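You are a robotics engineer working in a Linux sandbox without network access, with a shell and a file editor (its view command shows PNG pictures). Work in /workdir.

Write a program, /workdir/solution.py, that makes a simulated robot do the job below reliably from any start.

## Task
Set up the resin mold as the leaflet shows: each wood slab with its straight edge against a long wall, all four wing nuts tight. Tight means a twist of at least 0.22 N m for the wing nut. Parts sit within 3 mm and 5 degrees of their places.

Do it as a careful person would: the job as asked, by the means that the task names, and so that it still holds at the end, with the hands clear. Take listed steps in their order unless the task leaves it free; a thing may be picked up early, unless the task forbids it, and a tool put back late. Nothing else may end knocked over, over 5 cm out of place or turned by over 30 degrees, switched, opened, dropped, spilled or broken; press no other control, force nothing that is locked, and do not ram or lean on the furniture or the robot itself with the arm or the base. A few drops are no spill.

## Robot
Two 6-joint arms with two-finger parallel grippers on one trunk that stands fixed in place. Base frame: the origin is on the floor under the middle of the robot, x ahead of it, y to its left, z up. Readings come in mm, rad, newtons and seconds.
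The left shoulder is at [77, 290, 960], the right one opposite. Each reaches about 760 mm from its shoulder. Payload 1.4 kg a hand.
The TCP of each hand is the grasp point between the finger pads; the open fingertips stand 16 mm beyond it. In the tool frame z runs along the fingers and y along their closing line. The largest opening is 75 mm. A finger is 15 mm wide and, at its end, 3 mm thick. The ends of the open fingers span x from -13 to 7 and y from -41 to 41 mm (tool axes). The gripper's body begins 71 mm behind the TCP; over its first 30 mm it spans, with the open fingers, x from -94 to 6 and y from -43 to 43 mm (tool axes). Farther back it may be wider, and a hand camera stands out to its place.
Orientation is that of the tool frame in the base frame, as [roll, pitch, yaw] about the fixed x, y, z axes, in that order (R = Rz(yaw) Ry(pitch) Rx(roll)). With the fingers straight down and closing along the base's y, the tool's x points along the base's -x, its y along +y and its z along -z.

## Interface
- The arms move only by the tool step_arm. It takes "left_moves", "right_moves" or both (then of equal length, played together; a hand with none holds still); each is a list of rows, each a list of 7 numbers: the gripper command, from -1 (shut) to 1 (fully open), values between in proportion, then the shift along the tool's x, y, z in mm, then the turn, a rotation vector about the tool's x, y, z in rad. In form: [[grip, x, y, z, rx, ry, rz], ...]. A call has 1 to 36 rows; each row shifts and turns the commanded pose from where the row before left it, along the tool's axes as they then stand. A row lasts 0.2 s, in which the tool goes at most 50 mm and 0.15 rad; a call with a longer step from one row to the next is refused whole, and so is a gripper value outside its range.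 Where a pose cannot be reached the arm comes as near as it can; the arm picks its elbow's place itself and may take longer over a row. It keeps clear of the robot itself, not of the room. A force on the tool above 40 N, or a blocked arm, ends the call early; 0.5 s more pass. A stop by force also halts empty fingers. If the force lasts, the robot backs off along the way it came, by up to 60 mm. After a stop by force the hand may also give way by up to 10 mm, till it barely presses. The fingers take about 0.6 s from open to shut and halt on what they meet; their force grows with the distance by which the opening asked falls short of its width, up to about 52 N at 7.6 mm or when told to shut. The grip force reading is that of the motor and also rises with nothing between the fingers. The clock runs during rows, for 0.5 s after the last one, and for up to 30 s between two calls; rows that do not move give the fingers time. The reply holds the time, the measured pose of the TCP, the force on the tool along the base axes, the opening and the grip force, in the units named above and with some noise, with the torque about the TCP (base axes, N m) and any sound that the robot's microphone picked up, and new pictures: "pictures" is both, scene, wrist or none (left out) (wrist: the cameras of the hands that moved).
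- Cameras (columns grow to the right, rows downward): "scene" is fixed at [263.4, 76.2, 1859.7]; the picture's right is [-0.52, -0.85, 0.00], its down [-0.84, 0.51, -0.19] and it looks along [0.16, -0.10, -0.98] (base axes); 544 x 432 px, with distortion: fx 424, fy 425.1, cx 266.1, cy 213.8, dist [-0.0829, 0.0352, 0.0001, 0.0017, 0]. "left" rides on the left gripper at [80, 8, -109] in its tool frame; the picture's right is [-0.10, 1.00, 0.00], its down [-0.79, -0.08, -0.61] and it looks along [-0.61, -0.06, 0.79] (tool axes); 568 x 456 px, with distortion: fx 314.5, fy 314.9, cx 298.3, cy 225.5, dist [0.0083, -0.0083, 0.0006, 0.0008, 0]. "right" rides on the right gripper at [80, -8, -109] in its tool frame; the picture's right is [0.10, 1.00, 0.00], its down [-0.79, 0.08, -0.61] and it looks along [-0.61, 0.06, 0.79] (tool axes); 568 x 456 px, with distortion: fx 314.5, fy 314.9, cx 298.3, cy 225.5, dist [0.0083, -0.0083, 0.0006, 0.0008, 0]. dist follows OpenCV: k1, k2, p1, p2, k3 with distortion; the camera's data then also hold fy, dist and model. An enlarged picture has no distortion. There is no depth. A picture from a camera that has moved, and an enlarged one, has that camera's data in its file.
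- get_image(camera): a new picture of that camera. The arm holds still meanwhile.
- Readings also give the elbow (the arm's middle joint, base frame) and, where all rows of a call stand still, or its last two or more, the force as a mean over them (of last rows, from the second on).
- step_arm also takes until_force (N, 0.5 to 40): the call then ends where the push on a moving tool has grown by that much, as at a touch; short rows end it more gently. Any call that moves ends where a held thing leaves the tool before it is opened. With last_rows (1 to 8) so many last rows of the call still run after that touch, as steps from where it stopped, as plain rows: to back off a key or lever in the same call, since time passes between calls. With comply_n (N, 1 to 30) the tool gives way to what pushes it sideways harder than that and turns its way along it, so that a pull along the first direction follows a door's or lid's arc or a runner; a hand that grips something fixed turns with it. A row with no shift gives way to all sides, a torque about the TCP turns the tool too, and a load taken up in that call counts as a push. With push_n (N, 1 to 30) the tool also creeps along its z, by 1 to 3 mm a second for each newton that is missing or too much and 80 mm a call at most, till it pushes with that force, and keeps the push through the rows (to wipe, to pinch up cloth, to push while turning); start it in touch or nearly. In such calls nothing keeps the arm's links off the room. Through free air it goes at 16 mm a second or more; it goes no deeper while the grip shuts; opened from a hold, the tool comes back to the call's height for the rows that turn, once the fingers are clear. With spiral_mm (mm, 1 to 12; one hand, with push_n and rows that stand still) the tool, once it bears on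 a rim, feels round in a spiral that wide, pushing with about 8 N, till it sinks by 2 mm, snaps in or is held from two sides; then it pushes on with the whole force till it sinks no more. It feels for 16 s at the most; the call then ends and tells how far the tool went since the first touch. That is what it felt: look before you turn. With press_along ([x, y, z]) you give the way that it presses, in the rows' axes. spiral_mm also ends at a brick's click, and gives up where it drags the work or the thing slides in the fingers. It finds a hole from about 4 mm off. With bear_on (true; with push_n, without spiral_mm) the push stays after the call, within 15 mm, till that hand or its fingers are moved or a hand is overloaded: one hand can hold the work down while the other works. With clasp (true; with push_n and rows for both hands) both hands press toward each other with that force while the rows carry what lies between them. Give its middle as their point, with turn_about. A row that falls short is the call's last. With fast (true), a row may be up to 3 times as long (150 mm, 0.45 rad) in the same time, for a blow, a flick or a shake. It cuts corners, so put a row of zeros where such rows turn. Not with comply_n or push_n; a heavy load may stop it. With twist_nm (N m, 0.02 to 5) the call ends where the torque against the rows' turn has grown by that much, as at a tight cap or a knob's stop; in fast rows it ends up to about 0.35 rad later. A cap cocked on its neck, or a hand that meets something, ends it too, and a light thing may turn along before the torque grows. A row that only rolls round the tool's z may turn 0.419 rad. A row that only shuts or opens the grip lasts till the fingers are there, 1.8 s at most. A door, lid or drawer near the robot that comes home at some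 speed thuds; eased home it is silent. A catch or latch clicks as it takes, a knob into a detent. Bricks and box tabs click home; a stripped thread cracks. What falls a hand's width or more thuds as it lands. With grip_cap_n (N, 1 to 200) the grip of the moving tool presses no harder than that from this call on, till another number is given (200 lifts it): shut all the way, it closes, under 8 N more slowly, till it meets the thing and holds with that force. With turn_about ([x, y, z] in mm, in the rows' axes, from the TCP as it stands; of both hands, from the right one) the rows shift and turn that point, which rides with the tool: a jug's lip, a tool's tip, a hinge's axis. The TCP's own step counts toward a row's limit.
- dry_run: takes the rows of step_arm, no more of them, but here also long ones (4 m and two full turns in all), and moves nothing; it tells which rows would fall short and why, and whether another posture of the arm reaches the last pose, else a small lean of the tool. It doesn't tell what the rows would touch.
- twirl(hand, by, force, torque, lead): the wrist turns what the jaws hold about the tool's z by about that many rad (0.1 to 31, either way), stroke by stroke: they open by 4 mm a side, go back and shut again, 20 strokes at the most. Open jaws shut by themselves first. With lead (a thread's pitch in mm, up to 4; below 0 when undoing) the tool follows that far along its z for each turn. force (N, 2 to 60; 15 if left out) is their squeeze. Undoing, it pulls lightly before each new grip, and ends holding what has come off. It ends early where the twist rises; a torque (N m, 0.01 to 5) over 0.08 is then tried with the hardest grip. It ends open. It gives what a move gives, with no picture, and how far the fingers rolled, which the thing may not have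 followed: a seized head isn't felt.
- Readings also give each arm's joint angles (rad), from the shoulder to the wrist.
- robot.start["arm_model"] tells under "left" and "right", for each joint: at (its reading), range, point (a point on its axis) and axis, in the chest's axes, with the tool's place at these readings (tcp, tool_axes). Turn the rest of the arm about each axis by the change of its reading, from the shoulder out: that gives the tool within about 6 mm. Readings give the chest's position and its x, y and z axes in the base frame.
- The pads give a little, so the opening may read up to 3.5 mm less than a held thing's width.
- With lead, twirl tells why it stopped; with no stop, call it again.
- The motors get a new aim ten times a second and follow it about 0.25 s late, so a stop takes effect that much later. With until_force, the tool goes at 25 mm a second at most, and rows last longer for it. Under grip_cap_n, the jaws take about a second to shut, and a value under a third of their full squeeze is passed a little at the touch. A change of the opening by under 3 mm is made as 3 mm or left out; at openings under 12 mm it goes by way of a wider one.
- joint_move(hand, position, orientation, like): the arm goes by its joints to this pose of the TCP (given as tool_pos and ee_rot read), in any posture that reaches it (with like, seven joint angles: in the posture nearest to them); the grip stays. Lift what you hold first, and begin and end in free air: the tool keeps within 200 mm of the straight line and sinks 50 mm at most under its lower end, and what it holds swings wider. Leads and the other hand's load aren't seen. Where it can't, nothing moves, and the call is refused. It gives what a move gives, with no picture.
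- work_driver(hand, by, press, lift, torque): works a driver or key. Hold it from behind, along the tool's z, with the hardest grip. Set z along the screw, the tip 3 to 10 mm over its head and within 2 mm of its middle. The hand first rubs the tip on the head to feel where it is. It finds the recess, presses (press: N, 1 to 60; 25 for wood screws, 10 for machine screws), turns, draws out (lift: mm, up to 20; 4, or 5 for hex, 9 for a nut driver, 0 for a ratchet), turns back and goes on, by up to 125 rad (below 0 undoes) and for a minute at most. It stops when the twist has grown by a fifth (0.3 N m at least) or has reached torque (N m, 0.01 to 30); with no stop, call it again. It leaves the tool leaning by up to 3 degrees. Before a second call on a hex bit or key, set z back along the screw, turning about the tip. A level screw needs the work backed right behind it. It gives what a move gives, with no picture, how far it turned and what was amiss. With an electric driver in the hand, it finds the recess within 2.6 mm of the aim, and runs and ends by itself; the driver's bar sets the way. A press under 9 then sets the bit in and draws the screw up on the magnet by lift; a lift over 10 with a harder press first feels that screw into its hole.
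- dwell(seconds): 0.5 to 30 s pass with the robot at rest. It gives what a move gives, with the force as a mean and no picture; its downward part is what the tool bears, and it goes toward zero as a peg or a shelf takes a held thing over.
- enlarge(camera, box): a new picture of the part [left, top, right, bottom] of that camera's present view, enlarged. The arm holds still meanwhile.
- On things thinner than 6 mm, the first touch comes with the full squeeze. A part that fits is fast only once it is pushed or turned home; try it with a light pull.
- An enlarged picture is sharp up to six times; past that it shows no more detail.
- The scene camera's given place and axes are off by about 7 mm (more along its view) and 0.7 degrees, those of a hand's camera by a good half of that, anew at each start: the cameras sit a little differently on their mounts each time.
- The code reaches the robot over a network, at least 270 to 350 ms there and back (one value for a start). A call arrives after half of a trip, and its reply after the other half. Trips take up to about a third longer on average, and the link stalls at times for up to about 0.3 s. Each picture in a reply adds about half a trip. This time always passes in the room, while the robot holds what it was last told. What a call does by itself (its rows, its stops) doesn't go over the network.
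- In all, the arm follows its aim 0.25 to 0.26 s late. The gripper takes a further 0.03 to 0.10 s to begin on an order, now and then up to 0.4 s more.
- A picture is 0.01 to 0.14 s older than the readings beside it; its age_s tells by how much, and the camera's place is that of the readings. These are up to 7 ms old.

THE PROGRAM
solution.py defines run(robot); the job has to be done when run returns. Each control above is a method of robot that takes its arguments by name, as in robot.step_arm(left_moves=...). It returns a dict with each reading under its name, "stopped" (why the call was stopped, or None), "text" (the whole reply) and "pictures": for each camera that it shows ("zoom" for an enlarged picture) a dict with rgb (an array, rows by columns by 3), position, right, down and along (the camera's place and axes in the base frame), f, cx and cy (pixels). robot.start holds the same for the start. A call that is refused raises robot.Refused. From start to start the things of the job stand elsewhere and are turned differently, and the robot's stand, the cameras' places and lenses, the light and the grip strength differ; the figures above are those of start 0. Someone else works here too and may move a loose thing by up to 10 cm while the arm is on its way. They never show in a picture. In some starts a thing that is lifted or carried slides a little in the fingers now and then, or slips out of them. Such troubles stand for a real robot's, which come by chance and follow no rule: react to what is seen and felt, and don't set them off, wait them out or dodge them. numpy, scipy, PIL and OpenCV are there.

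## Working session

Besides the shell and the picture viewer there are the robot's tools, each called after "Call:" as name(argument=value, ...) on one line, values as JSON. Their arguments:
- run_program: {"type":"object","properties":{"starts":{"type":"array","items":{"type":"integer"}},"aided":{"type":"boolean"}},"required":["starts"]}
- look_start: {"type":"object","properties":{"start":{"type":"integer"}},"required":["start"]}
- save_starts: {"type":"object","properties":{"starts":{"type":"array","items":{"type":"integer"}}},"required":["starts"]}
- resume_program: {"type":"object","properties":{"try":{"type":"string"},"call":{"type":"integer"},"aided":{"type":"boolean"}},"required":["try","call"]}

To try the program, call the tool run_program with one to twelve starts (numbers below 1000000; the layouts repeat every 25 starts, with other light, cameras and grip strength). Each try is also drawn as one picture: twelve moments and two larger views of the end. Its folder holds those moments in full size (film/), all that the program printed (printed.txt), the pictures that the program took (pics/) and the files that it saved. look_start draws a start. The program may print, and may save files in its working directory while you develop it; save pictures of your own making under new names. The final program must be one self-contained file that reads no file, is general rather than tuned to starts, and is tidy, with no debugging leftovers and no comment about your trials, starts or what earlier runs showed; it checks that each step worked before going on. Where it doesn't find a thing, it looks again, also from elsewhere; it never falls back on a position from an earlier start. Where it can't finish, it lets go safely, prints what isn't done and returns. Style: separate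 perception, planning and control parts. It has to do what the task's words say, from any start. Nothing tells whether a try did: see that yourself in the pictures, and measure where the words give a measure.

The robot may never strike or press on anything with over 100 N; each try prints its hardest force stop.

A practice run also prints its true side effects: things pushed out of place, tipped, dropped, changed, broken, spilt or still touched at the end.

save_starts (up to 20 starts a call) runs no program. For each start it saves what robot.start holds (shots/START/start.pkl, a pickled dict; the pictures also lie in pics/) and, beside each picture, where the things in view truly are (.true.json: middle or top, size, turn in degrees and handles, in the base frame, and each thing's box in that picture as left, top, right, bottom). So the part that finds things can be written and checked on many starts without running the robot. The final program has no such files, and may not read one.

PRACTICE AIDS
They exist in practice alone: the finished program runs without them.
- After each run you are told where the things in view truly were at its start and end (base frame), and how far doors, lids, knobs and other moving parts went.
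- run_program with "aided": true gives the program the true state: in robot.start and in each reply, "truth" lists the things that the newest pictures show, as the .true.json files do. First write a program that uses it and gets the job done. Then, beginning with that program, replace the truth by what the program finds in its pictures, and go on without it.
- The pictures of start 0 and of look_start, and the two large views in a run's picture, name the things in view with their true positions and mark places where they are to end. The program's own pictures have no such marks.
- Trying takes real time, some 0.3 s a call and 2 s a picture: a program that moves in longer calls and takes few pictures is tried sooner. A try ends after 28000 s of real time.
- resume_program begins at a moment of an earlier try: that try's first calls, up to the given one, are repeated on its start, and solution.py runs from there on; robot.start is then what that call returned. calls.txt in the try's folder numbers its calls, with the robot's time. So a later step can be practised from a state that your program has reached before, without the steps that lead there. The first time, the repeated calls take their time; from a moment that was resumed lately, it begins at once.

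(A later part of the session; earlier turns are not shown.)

View /workdir/view/n4.png

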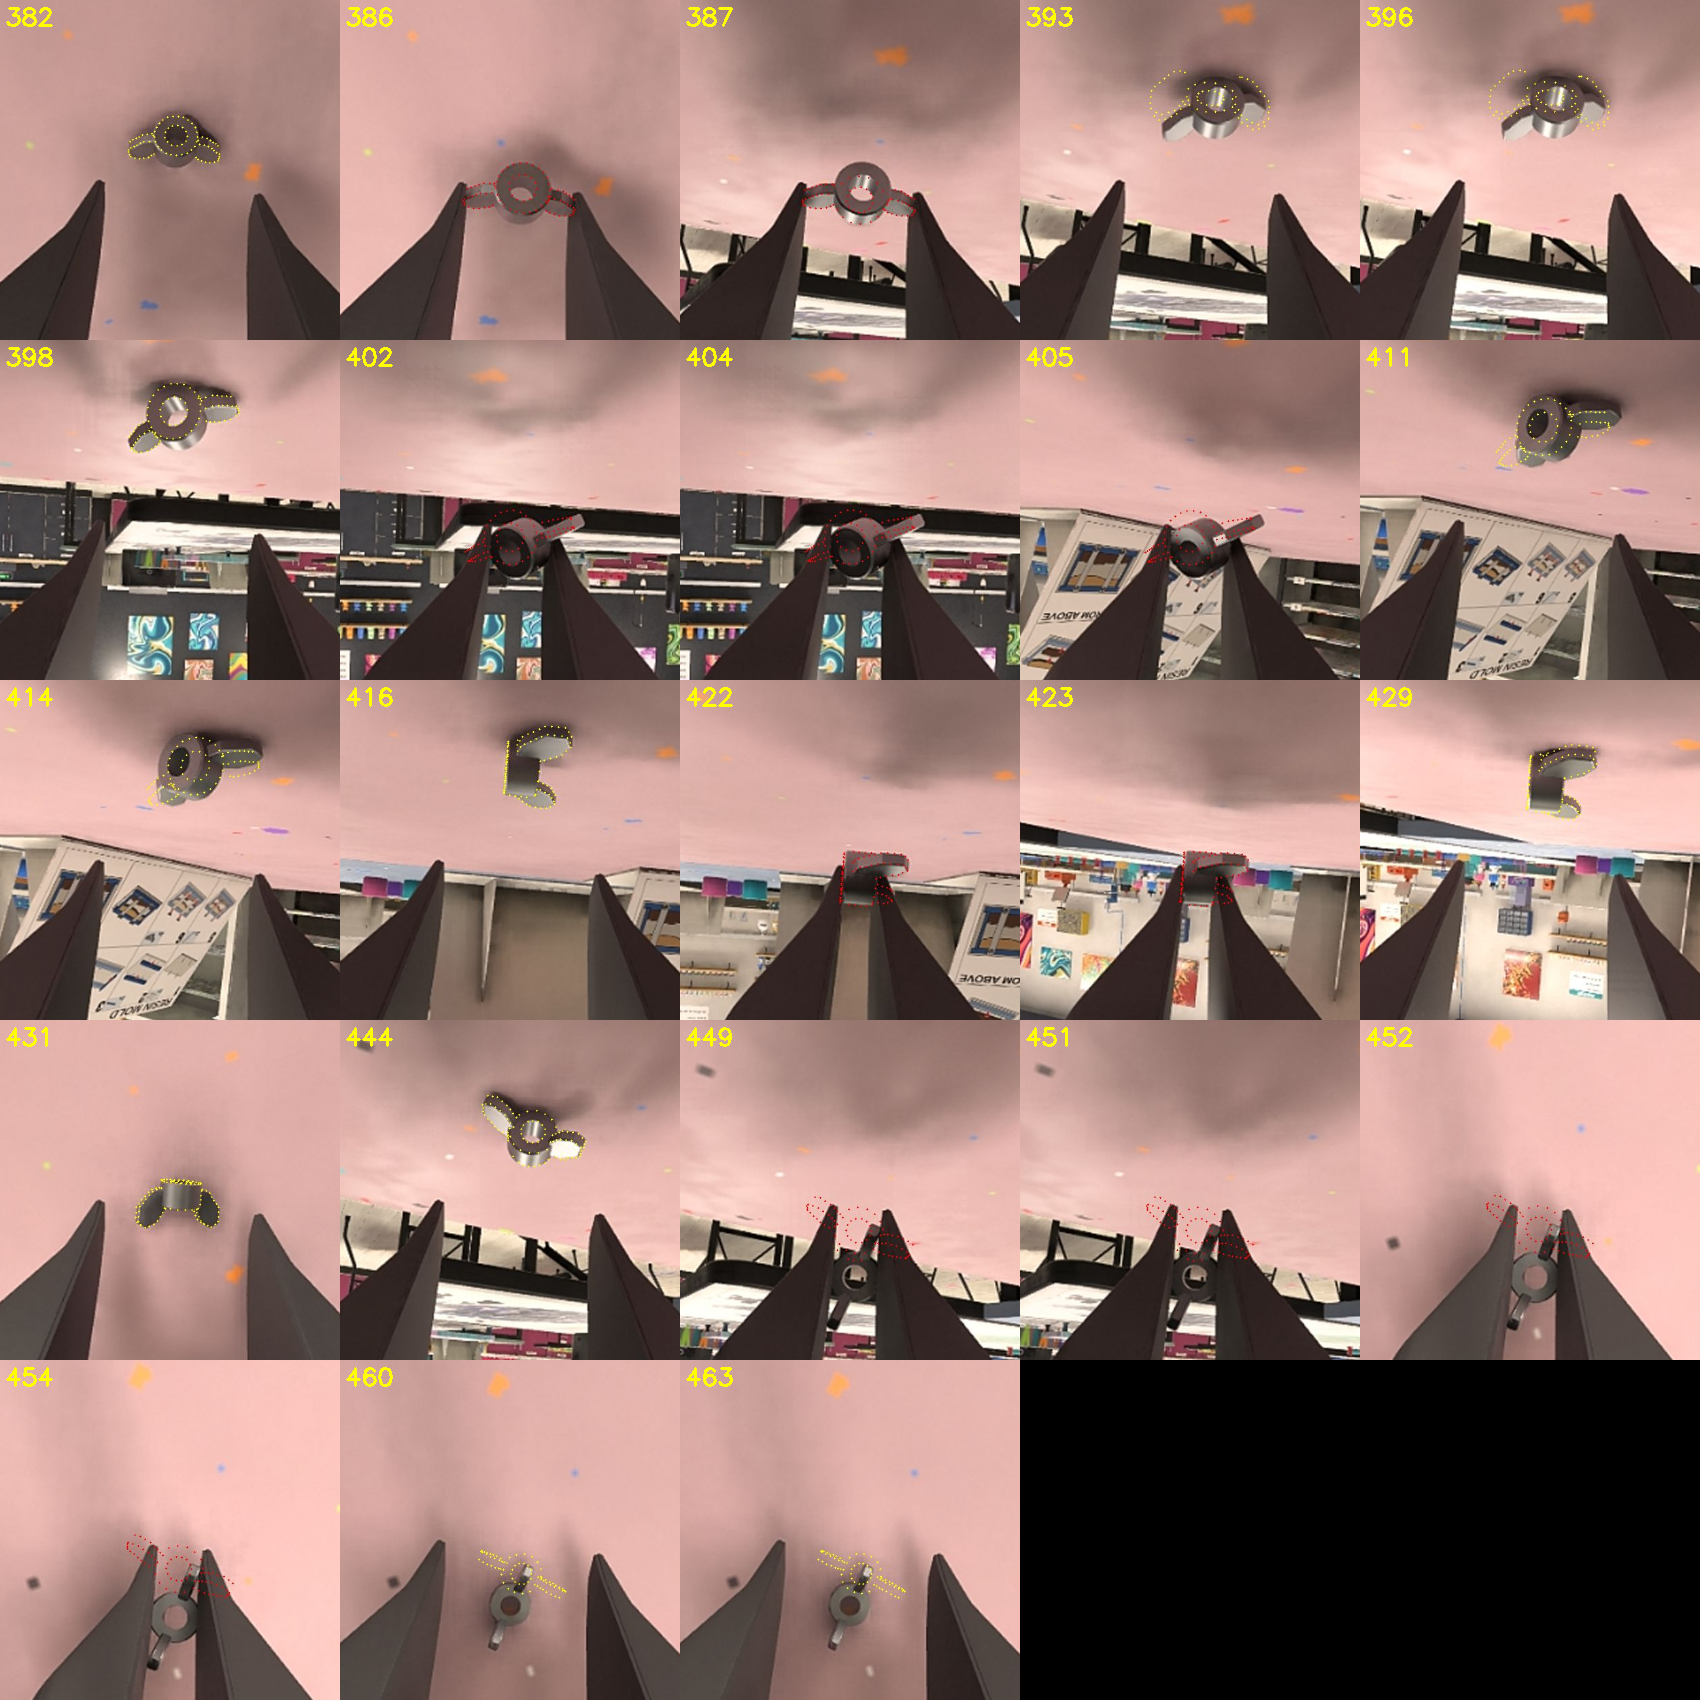

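```bash
cd /workdir; ls; cmp solution.py dev/final_048.py && echo same; diff -r src src_048 | head -300
```

```text
dev
old
pics
runs
shots
solution.py
src
src_033
src_037
src_040
src_047
src_048
src_before_righting
start0
view
same
diff -r src/b_models.py src_048/b_models.py
154d153
<         self.dip = dip
165,166c164
<         underside = placed(joined(*(ring_edges(0, radius, ANY_EDGE) for radius in (4.35, 8.4))), flat(0, 0, -0.6))
<         edges = joined(self.kind.edges(eye), underside)
---
>         edges = joined(self.kind.edges(eye), *(ring_edges(0, radius, ANY_EDGE) for radius in (4.35, 8.7)))
diff -r src/e_world.py src_048/e_world.py
190,196d189
<     def match_nut(self, sight, nut, heights=(0,)):
<         """Places against the table, so many mm over a nut's, in which its edges lie best on those of a close-up."""
<         turn, shift = match_edges(self.sharpest(sight, nut), sight.camera.pose, nut, 14)
<         frame = inv(self.table.pose) @ shifted(nut.pose, shift) @ flat(0, 0, 0, turn)
<         ray = (inv(self.table.pose) @ sight.camera.pose - frame)[:3, 3]
<         return [shifted(frame, ray * ((nut.state - frame)[2, 3] + height) / ray[2]) for height in heights]
< 
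203,207c196
<         grain = norm((body.pose - lens)[:3, 3]) / views[0].focal[0]
<         if shape in LYING[NUT] and grain < 0.35:
<             self.perch(body, self.match_nut(sight, body)[0], 2, 4)
<             fit(self.belief, views, sight.camera, [body], lambda: blockers, (12, 7))
<         elif shape in LYING[NUT]:
---
>         if shape in LYING[NUT]:
220c209,210
<         quality, place = quality - shape.lookalike * unlikely - (nut and grain > 1.7), body.state
---
>         too_small = nut and norm((body.pose - lens)[:3, 3]) > 1.7 * views[0].focal[0]
>         quality, place = quality - shape.lookalike * unlikely - too_small, body.state
246c236,241
<         hints = self.match_nut(sight, body, (-3.5, 0, 3.5)) if body.shape.kind is NUT else []
---
>         hints = []
>         if body.shape.kind is NUT:
>             turn, shift = match_edges(self.sharpest(sight, body), sight.camera.pose, body, 14)
>             frame = inv(self.table.pose) @ shifted(body.pose, shift) @ flat(0, 0, 0, turn)
>             ray = (inv(self.table.pose) @ sight.camera.pose - frame)[:3, 3]
>             hints = [shifted(frame, ray * ((body.state - frame)[2, 3] + error) / ray[2]) for error in (-3.5, 0, 3.5)]
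diff -r src/f_planning.py src_048/f_planning.py
116,117c116
<             unsteady = 2 * (np.pi / 2 - askew) if lying else askew  # a lying nut rolls unless held along its axis
<             self.cost += min(2 + 2 * lying, (unsteady / rad(20)) ** 2) + 5 * max(0, 2 - overlap)
---
>             self.cost += min(2.0, (askew / rad(20)) ** 2) + 5 * max(0, 2 - overlap)
136c135
<         ways = [(0 if shape is NUT else 4 * np.cos(2 * turn), turn, rad(lean), short)
---
>         ways = [(0 if shape is NUT else 4, turn, rad(lean), short)
240,244c239,240
<     """Poses on the free table in which a lying nut is tipped up so far that it drops onto its underside.
< 
<     One that leans back on its wings is too far from that for the wrist: it is laid on its side first.
<     """
<     tipped = pose(rot_y(-(nut.shape.dip or rad(68))))
---
>     """Poses on the free table in which a lying nut is tipped up so far that it drops onto its underside."""
>     tipped = pose(rot_y(-rad(68)))
diff -r src/h_handling.py src_048/h_handling.py
201,202c201,202
<         frame, nut = body.pose, body.shape.kind is NUT
<         self.let_go(arm, 52 if nut else arm.opening + 16)
---
>         frame = body.pose
>         self.let_go(arm, 52 if body.shape.kind is NUT else arm.opening + 16)
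205,206c205,206
<         sight = self.look(arm, {body: on_plane(6, 4)}, close_up=frame[:3, 3] if nut and body.fallen else None)
<         if nut and body.parent is not None and not self.world.confirms(body, 0.75):
---
>         sight = self.look(arm, {body: on_plane(6, 4)})
>         if body.shape.kind is NUT and body.parent is not None and not self.world.confirms(body, 0.75):
210c210
<         """Lets go of a lying nut in a pose from which it comes to rest more upright."""
---
>         """Lets go of a lying nut in a pose from which it drops onto its underside."""
diff -r src/i_job.py src_048/i_job.py
8c8
< MOST_TRIES = 12
---
> MOST_TRIES = 8
```

```bash
cd /workdir; cat dev/final.py; cat dev/mk.py; cat dev/_res.py; cat dev/ed.py; cat dev/sum.sh; wc -l src/*
```

```text
"""Builds the final solution from src/ without the debugging statements."""
import glob, re, sys, ast, collections
parts = []
for f in sorted(glob.glob('/workdir/src/[a-z]_*.py')):
    lines = [l for l in open(f).read().split('\n')
             if not re.match(r'\s*(log\(|log_look\(|checkpoint\(|if missing: log\()', l)]
    parts.append('\n'.join(lines).strip('\n'))
src = '\n\n\n'.join(parts) + '\n'
out = sys.argv[1] if len(sys.argv) > 1 else '/workdir/solution.py'
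open(out, 'w').write(src)
tree = ast.parse(src)
for i, l in enumerate(src.split('\n'), 1):
    if len(l) > 120 or l != l.rstrip(): print('long', i, len(l), l.strip()[:60])
if '\n\n\n\n' in src: print('too many blanks')
names = collections.Counter(re.findall(r'[A-Za-z_]\w*', src))
for node in ast.walk(tree):
    if isinstance(node, (ast.FunctionDef, ast.ClassDef)) and names[node.name] < 2: print('unused', node.name)
    if isinstance(node, ast.Attribute) and isinstance(node.ctx, ast.Store):
        if not any(isinstance(n, ast.Attribute) and n.attr == node.attr and isinstance(n.ctx, ast.Load) for n in ast.walk(tree)): print('unread attr', node.attr)
    if isinstance(node, ast.FunctionDef):
        stores = {n.id for n in ast.walk(node) if isinstance(n, ast.Name) and isinstance(n.ctx, ast.Store)} | {a.arg for a in node.args.args}
        loads = {n.id for n in ast.walk(node) if isinstance(n, ast.Name) and isinstance(n.ctx, ast.Load)}
        for n in stores - loads - {'_', 'self'}: print('unused local', node.name, n)
top = {n.name for n in tree.body if isinstance(n, (ast.FunctionDef, ast.ClassDef))}
top |= {n.id for s in tree.body if isinstance(s, ast.Assign) for t in s.targets for n in ast.walk(t) if isinstance(n, ast.Name)}
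loads = {n.id for n in ast.walk(tree) if isinstance(n, ast.Name) and isinstance(n.ctx, ast.Load)}
print('unused top', top - loads - {'run'})
for node in ast.walk(tree):
    if isinstance(node, ast.FunctionDef):
        stores = {n.id for n in ast.walk(node) if isinstance(n, ast.Name) and isinstance(n.ctx, ast.Store)} | {a.arg for a in node.args.args}
        if stores & top: print('shadows', node.name, stores & top)
import builtins
allstores = {n.id for n in ast.walk(tree) if isinstance(n, ast.Name) and isinstance(n.ctx, ast.Store)} | {a.arg for n in ast.walk(tree) if isinstance(n, ast.arguments) for a in n.args + n.kwonlyargs + [x for x in (n.vararg, n.kwarg) if x]} | {n.name for n in ast.walk(tree) if isinstance(n, (ast.FunctionDef, ast.ClassDef, ast.ExceptHandler))}
print('undefined', loads - allstores - set(dir(builtins)) - {'np', 'cv2', 'functools', 'itertools', 'ndimage', 'ConvexHull', 'Rotation'})
print(len(src.split('\n')), 'lines')
import sys,glob
src=''.join(open(f).read() for f in sorted(glob.glob('/workdir/src/[a-z]_*.py')))
for f in sys.argv[1:]: src+='\n'+open('/workdir/dev/'+f).read()
open('/workdir/solution.py','w').write(src.rstrip()+'\n');compile(src,'s','exec')
def run(robot):
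    H=restore(robot,'/workdir/runs/049_start159/cp_13.pkl');W=H.world
    for a in H.arms:
        a.note_readings();a.aim=a.joints+a.sag;a.stuck=np.zeros(6);a.parked=True;a.order=a.opening
    for nut in W.loose(NUT): W.lose(nut,fallen=True)
    W.belief.loosen(W.base,on_plane(10,3))
    H.work()
def sub(f,a,b,n=1):
    f='/workdir/src/'+[x for x in __import__('os').listdir('/workdir/src') if x.startswith(f)][0]
    s=open(f).read();assert s.count(a)==n,(f,a,s.count(a));open(f,'w').write(s.replace(a,b))
def between(f,a,b,new):
    f='/workdir/src/'+[x for x in __import__('os').listdir('/workdir/src') if x.startswith(f)][0]
    s=open(f).read();assert s.count(a)==1,(f,a,s.count(a));i=s.index(a);j=s.index(b,i+1) if b else len(s);open(f,'w').write(s[:i]+new+s[j:])
#!/bin/bash
# sum.sh RUN...: the unusual lines of the logs
for r in "$@"; do echo "== $r"; grep -E "MISHAP|MISSING|text:|raked|survey|Trace|ALERT" /workdir/runs/$r/log.txt | grep -v -E "torque grew|text: stopped" | cut -c1-130
awk '/ work /{w++} / home /{h++} / line /{l++} / plan /{p++} / stroke /{s++} END{print "work",w,"home",h,"line",l,"plans",p,"strokes",s}' /workdir/runs/$r/log.txt; done
   179 src/a_geometry.py
   388 src/b_models.py
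   141 src/c_belief.py
   393 src/d_vision.py
   321 src/e_world.py
   382 src/f_planning.py
   243 src/g_control.py
   475 src/h_handling.py
   217 src/i_job.py
  2739 total
```

```bash
cd /workdir; cat src/e_world.py
```

```text
# ======================================================================================
# Perception: the map of the table and the parts
# ======================================================================================
TABLE_HEIGHT, TABLE_SPREAD = 740.0, 25.0  # a work table's usual height, till the cameras tell
WORK_AREA = np.array([[150.0, -750.0], [900.0, 850.0]])


def on_plane(shift, turn_deg):
    """The spread of a thing that lies on a level face."""
    return spread([shift, shift, 0.05], [0.03, 0.03, turn_deg])


class Sight:
    """Pictures from one place of a camera, with what hides things in them."""

    def __init__(self, camera, views, screens):
        self.camera, self.views, self.screens = camera, views, screens
        self.table = camera.table_tint(views[0])


class Relief:
    """How high things stand on the table, as a grid. Zones are outlines to keep free."""
    STEP = 2.0

    def __init__(self, world, but=(), zones=()):
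        self.level, self.grown = world.level, {}
        layers = [(outline, self.level + 5) for outline in zones]
        solids = [(frame, solid) for frame, steps, _ in world.furniture() for solid in steps]
        for body in world.resting():
            if body not in but:
                solids += [(body.pose, solid) for solid in body.shape.extras]
                corners = apply(body.pose, at_height(body.shape.footprint, body.shape.height))
                layers.append((corners, corners[:, 2].max()))
        for frame, solid in solids:
            corners = apply(frame, solid.corners)
            layers.append((cv2.convexHull(corners[:, :2].astype(np.float32))[:, 0], corners[:, 2].max()))
        self.heights = np.full(self.cells(WORK_AREA[1])[::-1], self.level, np.float32)
        self.last = self.cells(WORK_AREA[1]) - 1
        for outline, top in sorted(layers, key=lambda layer: layer[1]):
            cv2.fillPoly(self.heights, [self.cells(outline)], float(top))

    def cells(self, points):
        return ((points[..., :2] - WORK_AREA[0]) / self.STEP).round().astype(np.int32)

    def clearance(self, points, margin):
        """How high the points are over everything within the margin to their sides."""
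        if margin not in self.grown:
            size = 2 * round(margin / self.STEP) + 1
            self.grown[margin] = cv2.dilate(self.heights, cv2.getStructuringElement(cv2.MORPH_ELLIPSE, (size, size)))
        columns, rows = np.clip(self.cells(points), 0, self.last).T
        return (points[:, 2] - self.grown[margin][rows, columns]).min()

    def resting(self, shape, x, y, yaw):
        """The pose against the table in which a part at this place comes to rest on what lies under it."""
        xs, slopes = np.linspace(-0.48, 0.48, 41) * shape.length, np.linspace(-0.3, 0.3, 61) * (shape.kind is not NUT)
        cells = np.clip(self.cells(apply(flat(x, y, 0, yaw), np.outer(xs, [1, 0, 0]))), 0, self.last)
        profile = ndimage.grey_opening(self.heights[cells[:, 1], cells[:, 0]], 3) - self.level
        heights = (profile - np.outer(slopes, xs)).max(axis=1)
        best = np.argmin(heights + np.abs(slopes))
        return flat(x, y, heights[best], yaw) @ pose(rot_y(-np.arctan(slopes[best])))


class World:
    """Where the table and the parts are believed to be."""

    def __init__(self):
        self.belief = Belief()
        self.table = self.belief.add(Node(None, flat(0, 0, TABLE_HEIGHT)), spread([0, 0, TABLE_SPREAD], 0))
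        self.bodies = [self.belief.add(Body(shape, None, np.eye(4)), np.zeros(6))
                       for shape, count in KIT.items() for _ in range(count)]
        self.base = self.bodies[0]
        self.outline, self.leaflet = None, None

    @property
    def level(self):
        return self.table.pose[2, 3]

    def known(self, shape=None):
        return [body for body in self.bodies if body.parent is not None and shape in (None, body.shape.kind)]

    def lost(self, shape=None):
        return [body for body in self.bodies if body.parent is None and shape in (None, body.shape)]

    def loose(self, shape=None):
        return [body for body in self.known(shape) if body.parent is self.table and body is not self.base]

    def mounted(self, shape=None):
        return [body for body in self.known(shape) if body.parent is self.base]

    def resting(self):
        return [body for body in self.known() if not isinstance(body.parent, Hand)]

    def attach(self, body, parent, local, sigma):
        body.parent, body.state = parent, local
        self.belief.forget(body, sigma)

    def perch(self, body, place, shift, turn_deg):
        """Puts a body at a place against the table; if that is off its top, height and tilt are unsure."""
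        loft = spread([0, 0, 4], [8, 8, 0]) * (abs(place[2, 3]) > 3)
        self.attach(body, self.table, place, on_plane(shift, turn_deg) + loft)

    def lay(self, body, frame, shift=3.0, turn_deg=2.0):
        self.attach(body, self.table, flat(frame[0, 3], frame[1, 3], 0, yaw_of(frame)), on_plane(shift, turn_deg))

    def lose(self, body, fallen=False):
        self.attach(body, None, np.eye(4), np.zeros(6))
        body.shape, body.fallen = body.shape.kind, body.fallen or fallen

    def blockers(self, sight, but):
        return sight.screens() + [(body.pose, body.shape.solids, 1.0) for body in self.known() if body is not but]

    def in_sight(self, sight):
        lens, view, out = inv(sight.camera.pose), sight.views[0], []
        for body in self.known():
            local = apply(lens @ body.pose, body.shape.rim[::8])
            if (view.shows(view.project(local)) & (local[:, 2] > 30)).any():
                out.append(body)
        return out

    def refine(self, sight, reaches=(8, 4, 2.5), start=None, extra=()):
        """Fits everything in sight to the pictures."""
        for body in self.bodies:
            body.seen, body.support = 0.0, 0.0
        return fit(self.belief, sight.views, sight.camera, self.in_sight(sight) + list(extra), sight.screens,
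                   reaches, start)

    def group(self, body):
        """The body and what is mounted on it."""
        return [body] + [other for other in self.known() if other.parent is body]

    def agreement(self, bodies=None):
        """How much edge of the bodies the last fit saw, and the share of it that agreed."""
        bodies = bodies or self.bodies
        seen = sum(body.seen for body in bodies)
        return seen, sum(body.seen * body.support for body in bodies) / max(seen, 1)

    def confirms(self, body, least=0.6):
        return self.agreement(self.group(body))[1] > least

    def update(self, sight, doubts=None, wide=False):
        """Fits all in sight. Where that goes badly it searches by colour: first for a shift of the
        whole view, then for each doubted body within its spread."""
        before, outcomes, doubts = self.belief.save(), [], doubts or {}
        large = [body for body in self.in_sight(sight) if body.shape.kind is not NUT]
        still = [body for body in large if body.parent is not sight.camera.parent]
        searches = [(None, []), (None, still)][::-1 if wide else 1]
        searches += [(body, [other for other in self.group(body) if other in large]) for body in doubts]
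        for doubted, group in searches:
            if outcomes and not group:
                continue
            self.belief.restore(before)
            if doubted is not None:
                self.belief.loosen(doubted, doubts[doubted])
            start = None
            if group:
                start = sweep(self.belief, sight.views[0], sight.camera, group, sight.table, sight.screens())
            self.refine(sight, start=start)
            seen, share = self.agreement()
            tallies = [(body.seen, body.support) for body in self.bodies]
            outcomes.append((seen * (share - 0.5) - 5 * len(outcomes), self.belief.save(), tallies))
            sure = all(self.confirms(body, 0.86 if isinstance(body.parent, Hand) else 0.7) for body in doubts)
            if sure and share > 0.75:
                break
        _, best, tallies = max(outcomes, key=lambda outcome: outcome[0])
        self.belief.restore(best)
        for body, tally in zip(self.bodies, tallies):
            body.seen, body.support = tally

    def drop_missing(self):
        """Gives up the loose parts that should have shown well in the last fit, and did not."""
        missing = [body for body in self.loose() if body.seen > 0.12 * len(body.shape.rim) + 25 and body.support < 0.3]
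        for body in missing:
            self.lose(body)
        return missing

    def sharpest(self, sight, body):
        """The most enlarged of the views that show the body's middle."""
        local = apply(inv(sight.camera.pose), body.pose[:3, 3] + UP * body.shape.height)
        return max(sight.views, key=lambda view: view.focal[0] * view.shows(view.project(local), 10))

    def align_wings(self, sight, nut):
        """Turns a nut about its axis to where its wings show best."""
        local, lens, blockers, view = nut.state, sight.camera.pose, self.blockers(sight, nut), self.sharpest(sight, nut)
        turns, scores = rad(np.arange(0, 180, 6)), []
        for turn in turns:
            nut.state = local @ flat(0, 0, 0, turn)
            scores.append(edge_score(view, lens, nut, blockers, 1.5) @ [1, -0.1])
        nut.state = local @ flat(0, 0, 0, turns[np.argmax(scores)])

    def match_nut(self, sight, nut, heights=(0,)):
        """Places against the table, so many mm over a nut's, in which its edges lie best on those of a close-up."""
        turn, shift = match_edges(self.sharpest(sight, nut), sight.camera.pose, nut, 14)
        frame = inv(self.table.pose) @ shifted(nut.pose, shift) @ flat(0, 0, 0, turn)
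        ray = (inv(self.table.pose) @ sight.camera.pose - frame)[:3, 3]
        return [shifted(frame, ray * ((nut.state - frame)[2, 3] + height) / ray[2]) for height in heights]

    def try_place(self, sight, body, shape, place):
        """Fits a lost body, in this shape, from a proposed place; returns how well it agrees, and where."""
        before, nut, body.shape = self.belief.save(), shape.kind is NUT, shape
        self.perch(body, place, 8, 15 if nut else 4)
        blockers, lens, fill = self.blockers(sight, body), sight.camera.pose, 1.0
        views = [self.sharpest(sight, body)] if nut else sight.views[1:] or sight.views
        grain = norm((body.pose - lens)[:3, 3]) / views[0].focal[0]
        if shape in LYING[NUT] and grain < 0.35:
            self.perch(body, self.match_nut(sight, body)[0], 2, 4)
            fit(self.belief, views, sight.camera, [body], lambda: blockers, (12, 7))
        elif shape in LYING[NUT]:
            frames = [body.pose @ flat(0, 0, 0, turn) for turn in rad(np.arange(0, 360, 12))]
            frame, fill = match_silhouette(views[0], lens, sight.table, shape.extras, frames)
            self.perch(body, inv(self.table.pose) @ frame, 1, 5)
        else:
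            fit(self.belief, views, sight.camera, [body], lambda: blockers, (8, 4))
            self.belief.loosen(body, on_plane(2, 10) if nut else on_plane(4, 2))
        if shape is NUT:
            self.align_wings(sight, body)
        fit(self.belief, views, sight.camera, [body], lambda: blockers, (4, 2.5) if nut else (6, 4, 2.5))
        log('      try', shape.name, shape is shape.kind, deg6(difference(place, np.eye(4))), deg6(difference(body.state, np.eye(4))), '%.0f %.2f %.2f' % (body.seen, body.support, fill))
        quality = body.support * min(1, body.seen / min(0.35 * len(shape.rim) + 4, 120), 0.4 + fill)
        unlikely = abs(place[2, 3]) > 3 if nut else shape is not shape.kind
        quality, place = quality - shape.lookalike * unlikely - (nut and grain > 1.7), body.state
        self.belief.restore(before)
        self.lose(body)
        return quality, shape, place

    def propose(self, sight, shape, perched):
        """Places against the table where a lost part may lie in this shape: on the table itself, or on other parts."""
        eye, level = sight.camera.pose[:3, 3], self.level + max(shape.height, 10)
        covers = [(body.pose, body.shape.solids, 0) for body in self.known()
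                  if not perched or body.shape.colour == shape.colour]
        top = TopView(sight.views, sight.camera.pose, sight.screens() + self.furniture() + covers, level,
                      WORK_AREA, 1.0 if shape is NUT else 2.0)
        top.keep_within(self.outline)
        count = len(self.lost(shape.kind)) + 2 + 2 * (shape.kind is NUT) + 2 * perched
        spots = (propose_nuts if shape is NUT else propose_long)(top, shape, sight.table, count, perched)
        if not perched:
            return [flat(x, y, 0, yaw) for x, y, yaw in spots]
        relief, places = Relief(self), []
        for x, y, yaw in spots:
            rests = {height: relief.resting(shape, *([x, y] + (eye[:2] - [x, y]) * height / (eye[2] - level)), yaw)
                     for height in range(0, 56, 5)}
            places.append(cheapest((abs(place[2, 3] - height), place) for height, place in rests.items()))
        return [place for place in places if place[2, 3] > 3]

    def find_again(self, sight, body):
        """Searches the pictures for a loose part that does not show where it was believed to be."""
        hints = self.match_nut(sight, body, (-3.5, 0, 3.5)) if body.shape.kind is NUT else []
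        self.lose(body)
        self.discover(sight, [body.shape], hints, 0.62)
        self.refine(sight, (4, 2.5))

    def discover(self, sight, kinds=KIT, hints=(), least=0.72):
        """Searches the pictures for the parts that are lost, also at the hinted places."""
        for kind in kinds:
            lost = sorted(self.lost(kind), key=lambda body: body.fallen)
            if not lost:
                continue
            fits, fallen = [], lost[-1].fallen
            for shape in [kind] + LYING.get(kind, []) * fallen:
                places = [*hints, *self.propose(sight, shape, perched=False)]
                if fallen:
                    places += self.propose(sight, shape, perched=True)
                turns = [0] if kind is NUT else np.arange(0, shape.period - 0.1, np.pi)
                fits += [self.try_place(sight, lost[0], shape, place @ flat(0, 0, 0, turn))
                         for place in places for turn in turns]
            for quality, shape, place in sorted(fits, key=lambda entry: -entry[0]):
                if lost and quality > least:
                    lost[-1].shape = shape
                    self.perch(lost[-1], place, 6, 3)
                    log('   found', shape.name, shape is kind, '%.2f' % quality, deg6(difference(place, np.eye(4))), self.overlaps(lost[-1]))
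                    if self.overlaps(lost[-1]):
                        self.lose(lost[-1])
                    else:
                        lost.pop()
            if kind is BASE and self.known(BASE):
                self.refine(sight)
                if self.base.pose[0, 1] < 0:
                    self.base.state = self.base.state @ flat(0, 0, 0, np.pi)
                if self.leaflet is None:
                    self.find_leaflet(sight)

    def find_leaflet(self, sight):
        """The leaflet leans on its stand behind the base's first place: finds the outline of its grey sheet."""
        view, lens, half = sight.views[0], inv(sight.camera.pose), LEAFLET_WIDTH / 2
        grey = likeness(tint(cv2.blur(view.rgb, (2, 2))), "paper", sight.table)
        rim, ways = along_line([(half, 0), (half, LEAFLET_HEIGHT), (-half, LEAFLET_HEIGHT), (-half, 0), (half, 0)], 20)
        inward = ways[:, ::-1] * [-1, 1]
        bands = np.array([rim + 6 * inward, rim - 6 * inward]) @ [[0, 1, 0], [LEAFLET_SLOPE, 0, 1]]

        def contrast(frame):
            pixels = view.project(apply(lens @ frame, bands)).astype(np.float32)
            inner, outer = cv2.remap(grey, pixels, None, cv2.INTER_LINEAR)
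            return (inner - 0.7 * outer).mean()

        x, y = self.base.pose[:2, 3]
        self.leaflet = max((flat(x + dx, y + dy, self.level, rad(yaw)) for dx in range(112, 190, 6)
                            for dy in range(-140, 141, 6) for yaw in range(-6, 7, 2)), key=contrast)

    def find_outline(self, sight):
        top = TopView(sight.views, sight.camera.pose, [], self.level, WORK_AREA, 2.0)
        self.outline = table_outline(top, sight.table)

    def on_table(self, points):
        """How far inside the table's edges each point is."""
        outline = self.outline.astype(np.float32)
        return np.array([cv2.pointPolygonTest(outline, (float(x), float(y)), True) for x, y, *_ in points])

    def furniture(self):
        """The leaflet on its stand, as blockers."""
        if self.leaflet is None:
            return []
        ys = (-LEAFLET_WIDTH / 2 - 8, LEAFLET_WIDTH / 2 + 8)
        steps = [Solid(box((0.85 * LEAFLET_SLOPE * z - 5, LEAFLET_DEPTH), ys, (0, z + 30)))
                 for z in np.arange(0, LEAFLET_HEIGHT, 30)]
        return [(self.leaflet, steps, 0.0)]

    def overlaps(self, body):
        inner = apply(body.pose, body.shape.face * [1, 1, 0] + [0, 0, 1.5])
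        return any((other.shape.solids[0].distance(apply(inv(other.pose), inner)) < -1).mean() > 0.1
                   for other in self.known() if other is not body)
```

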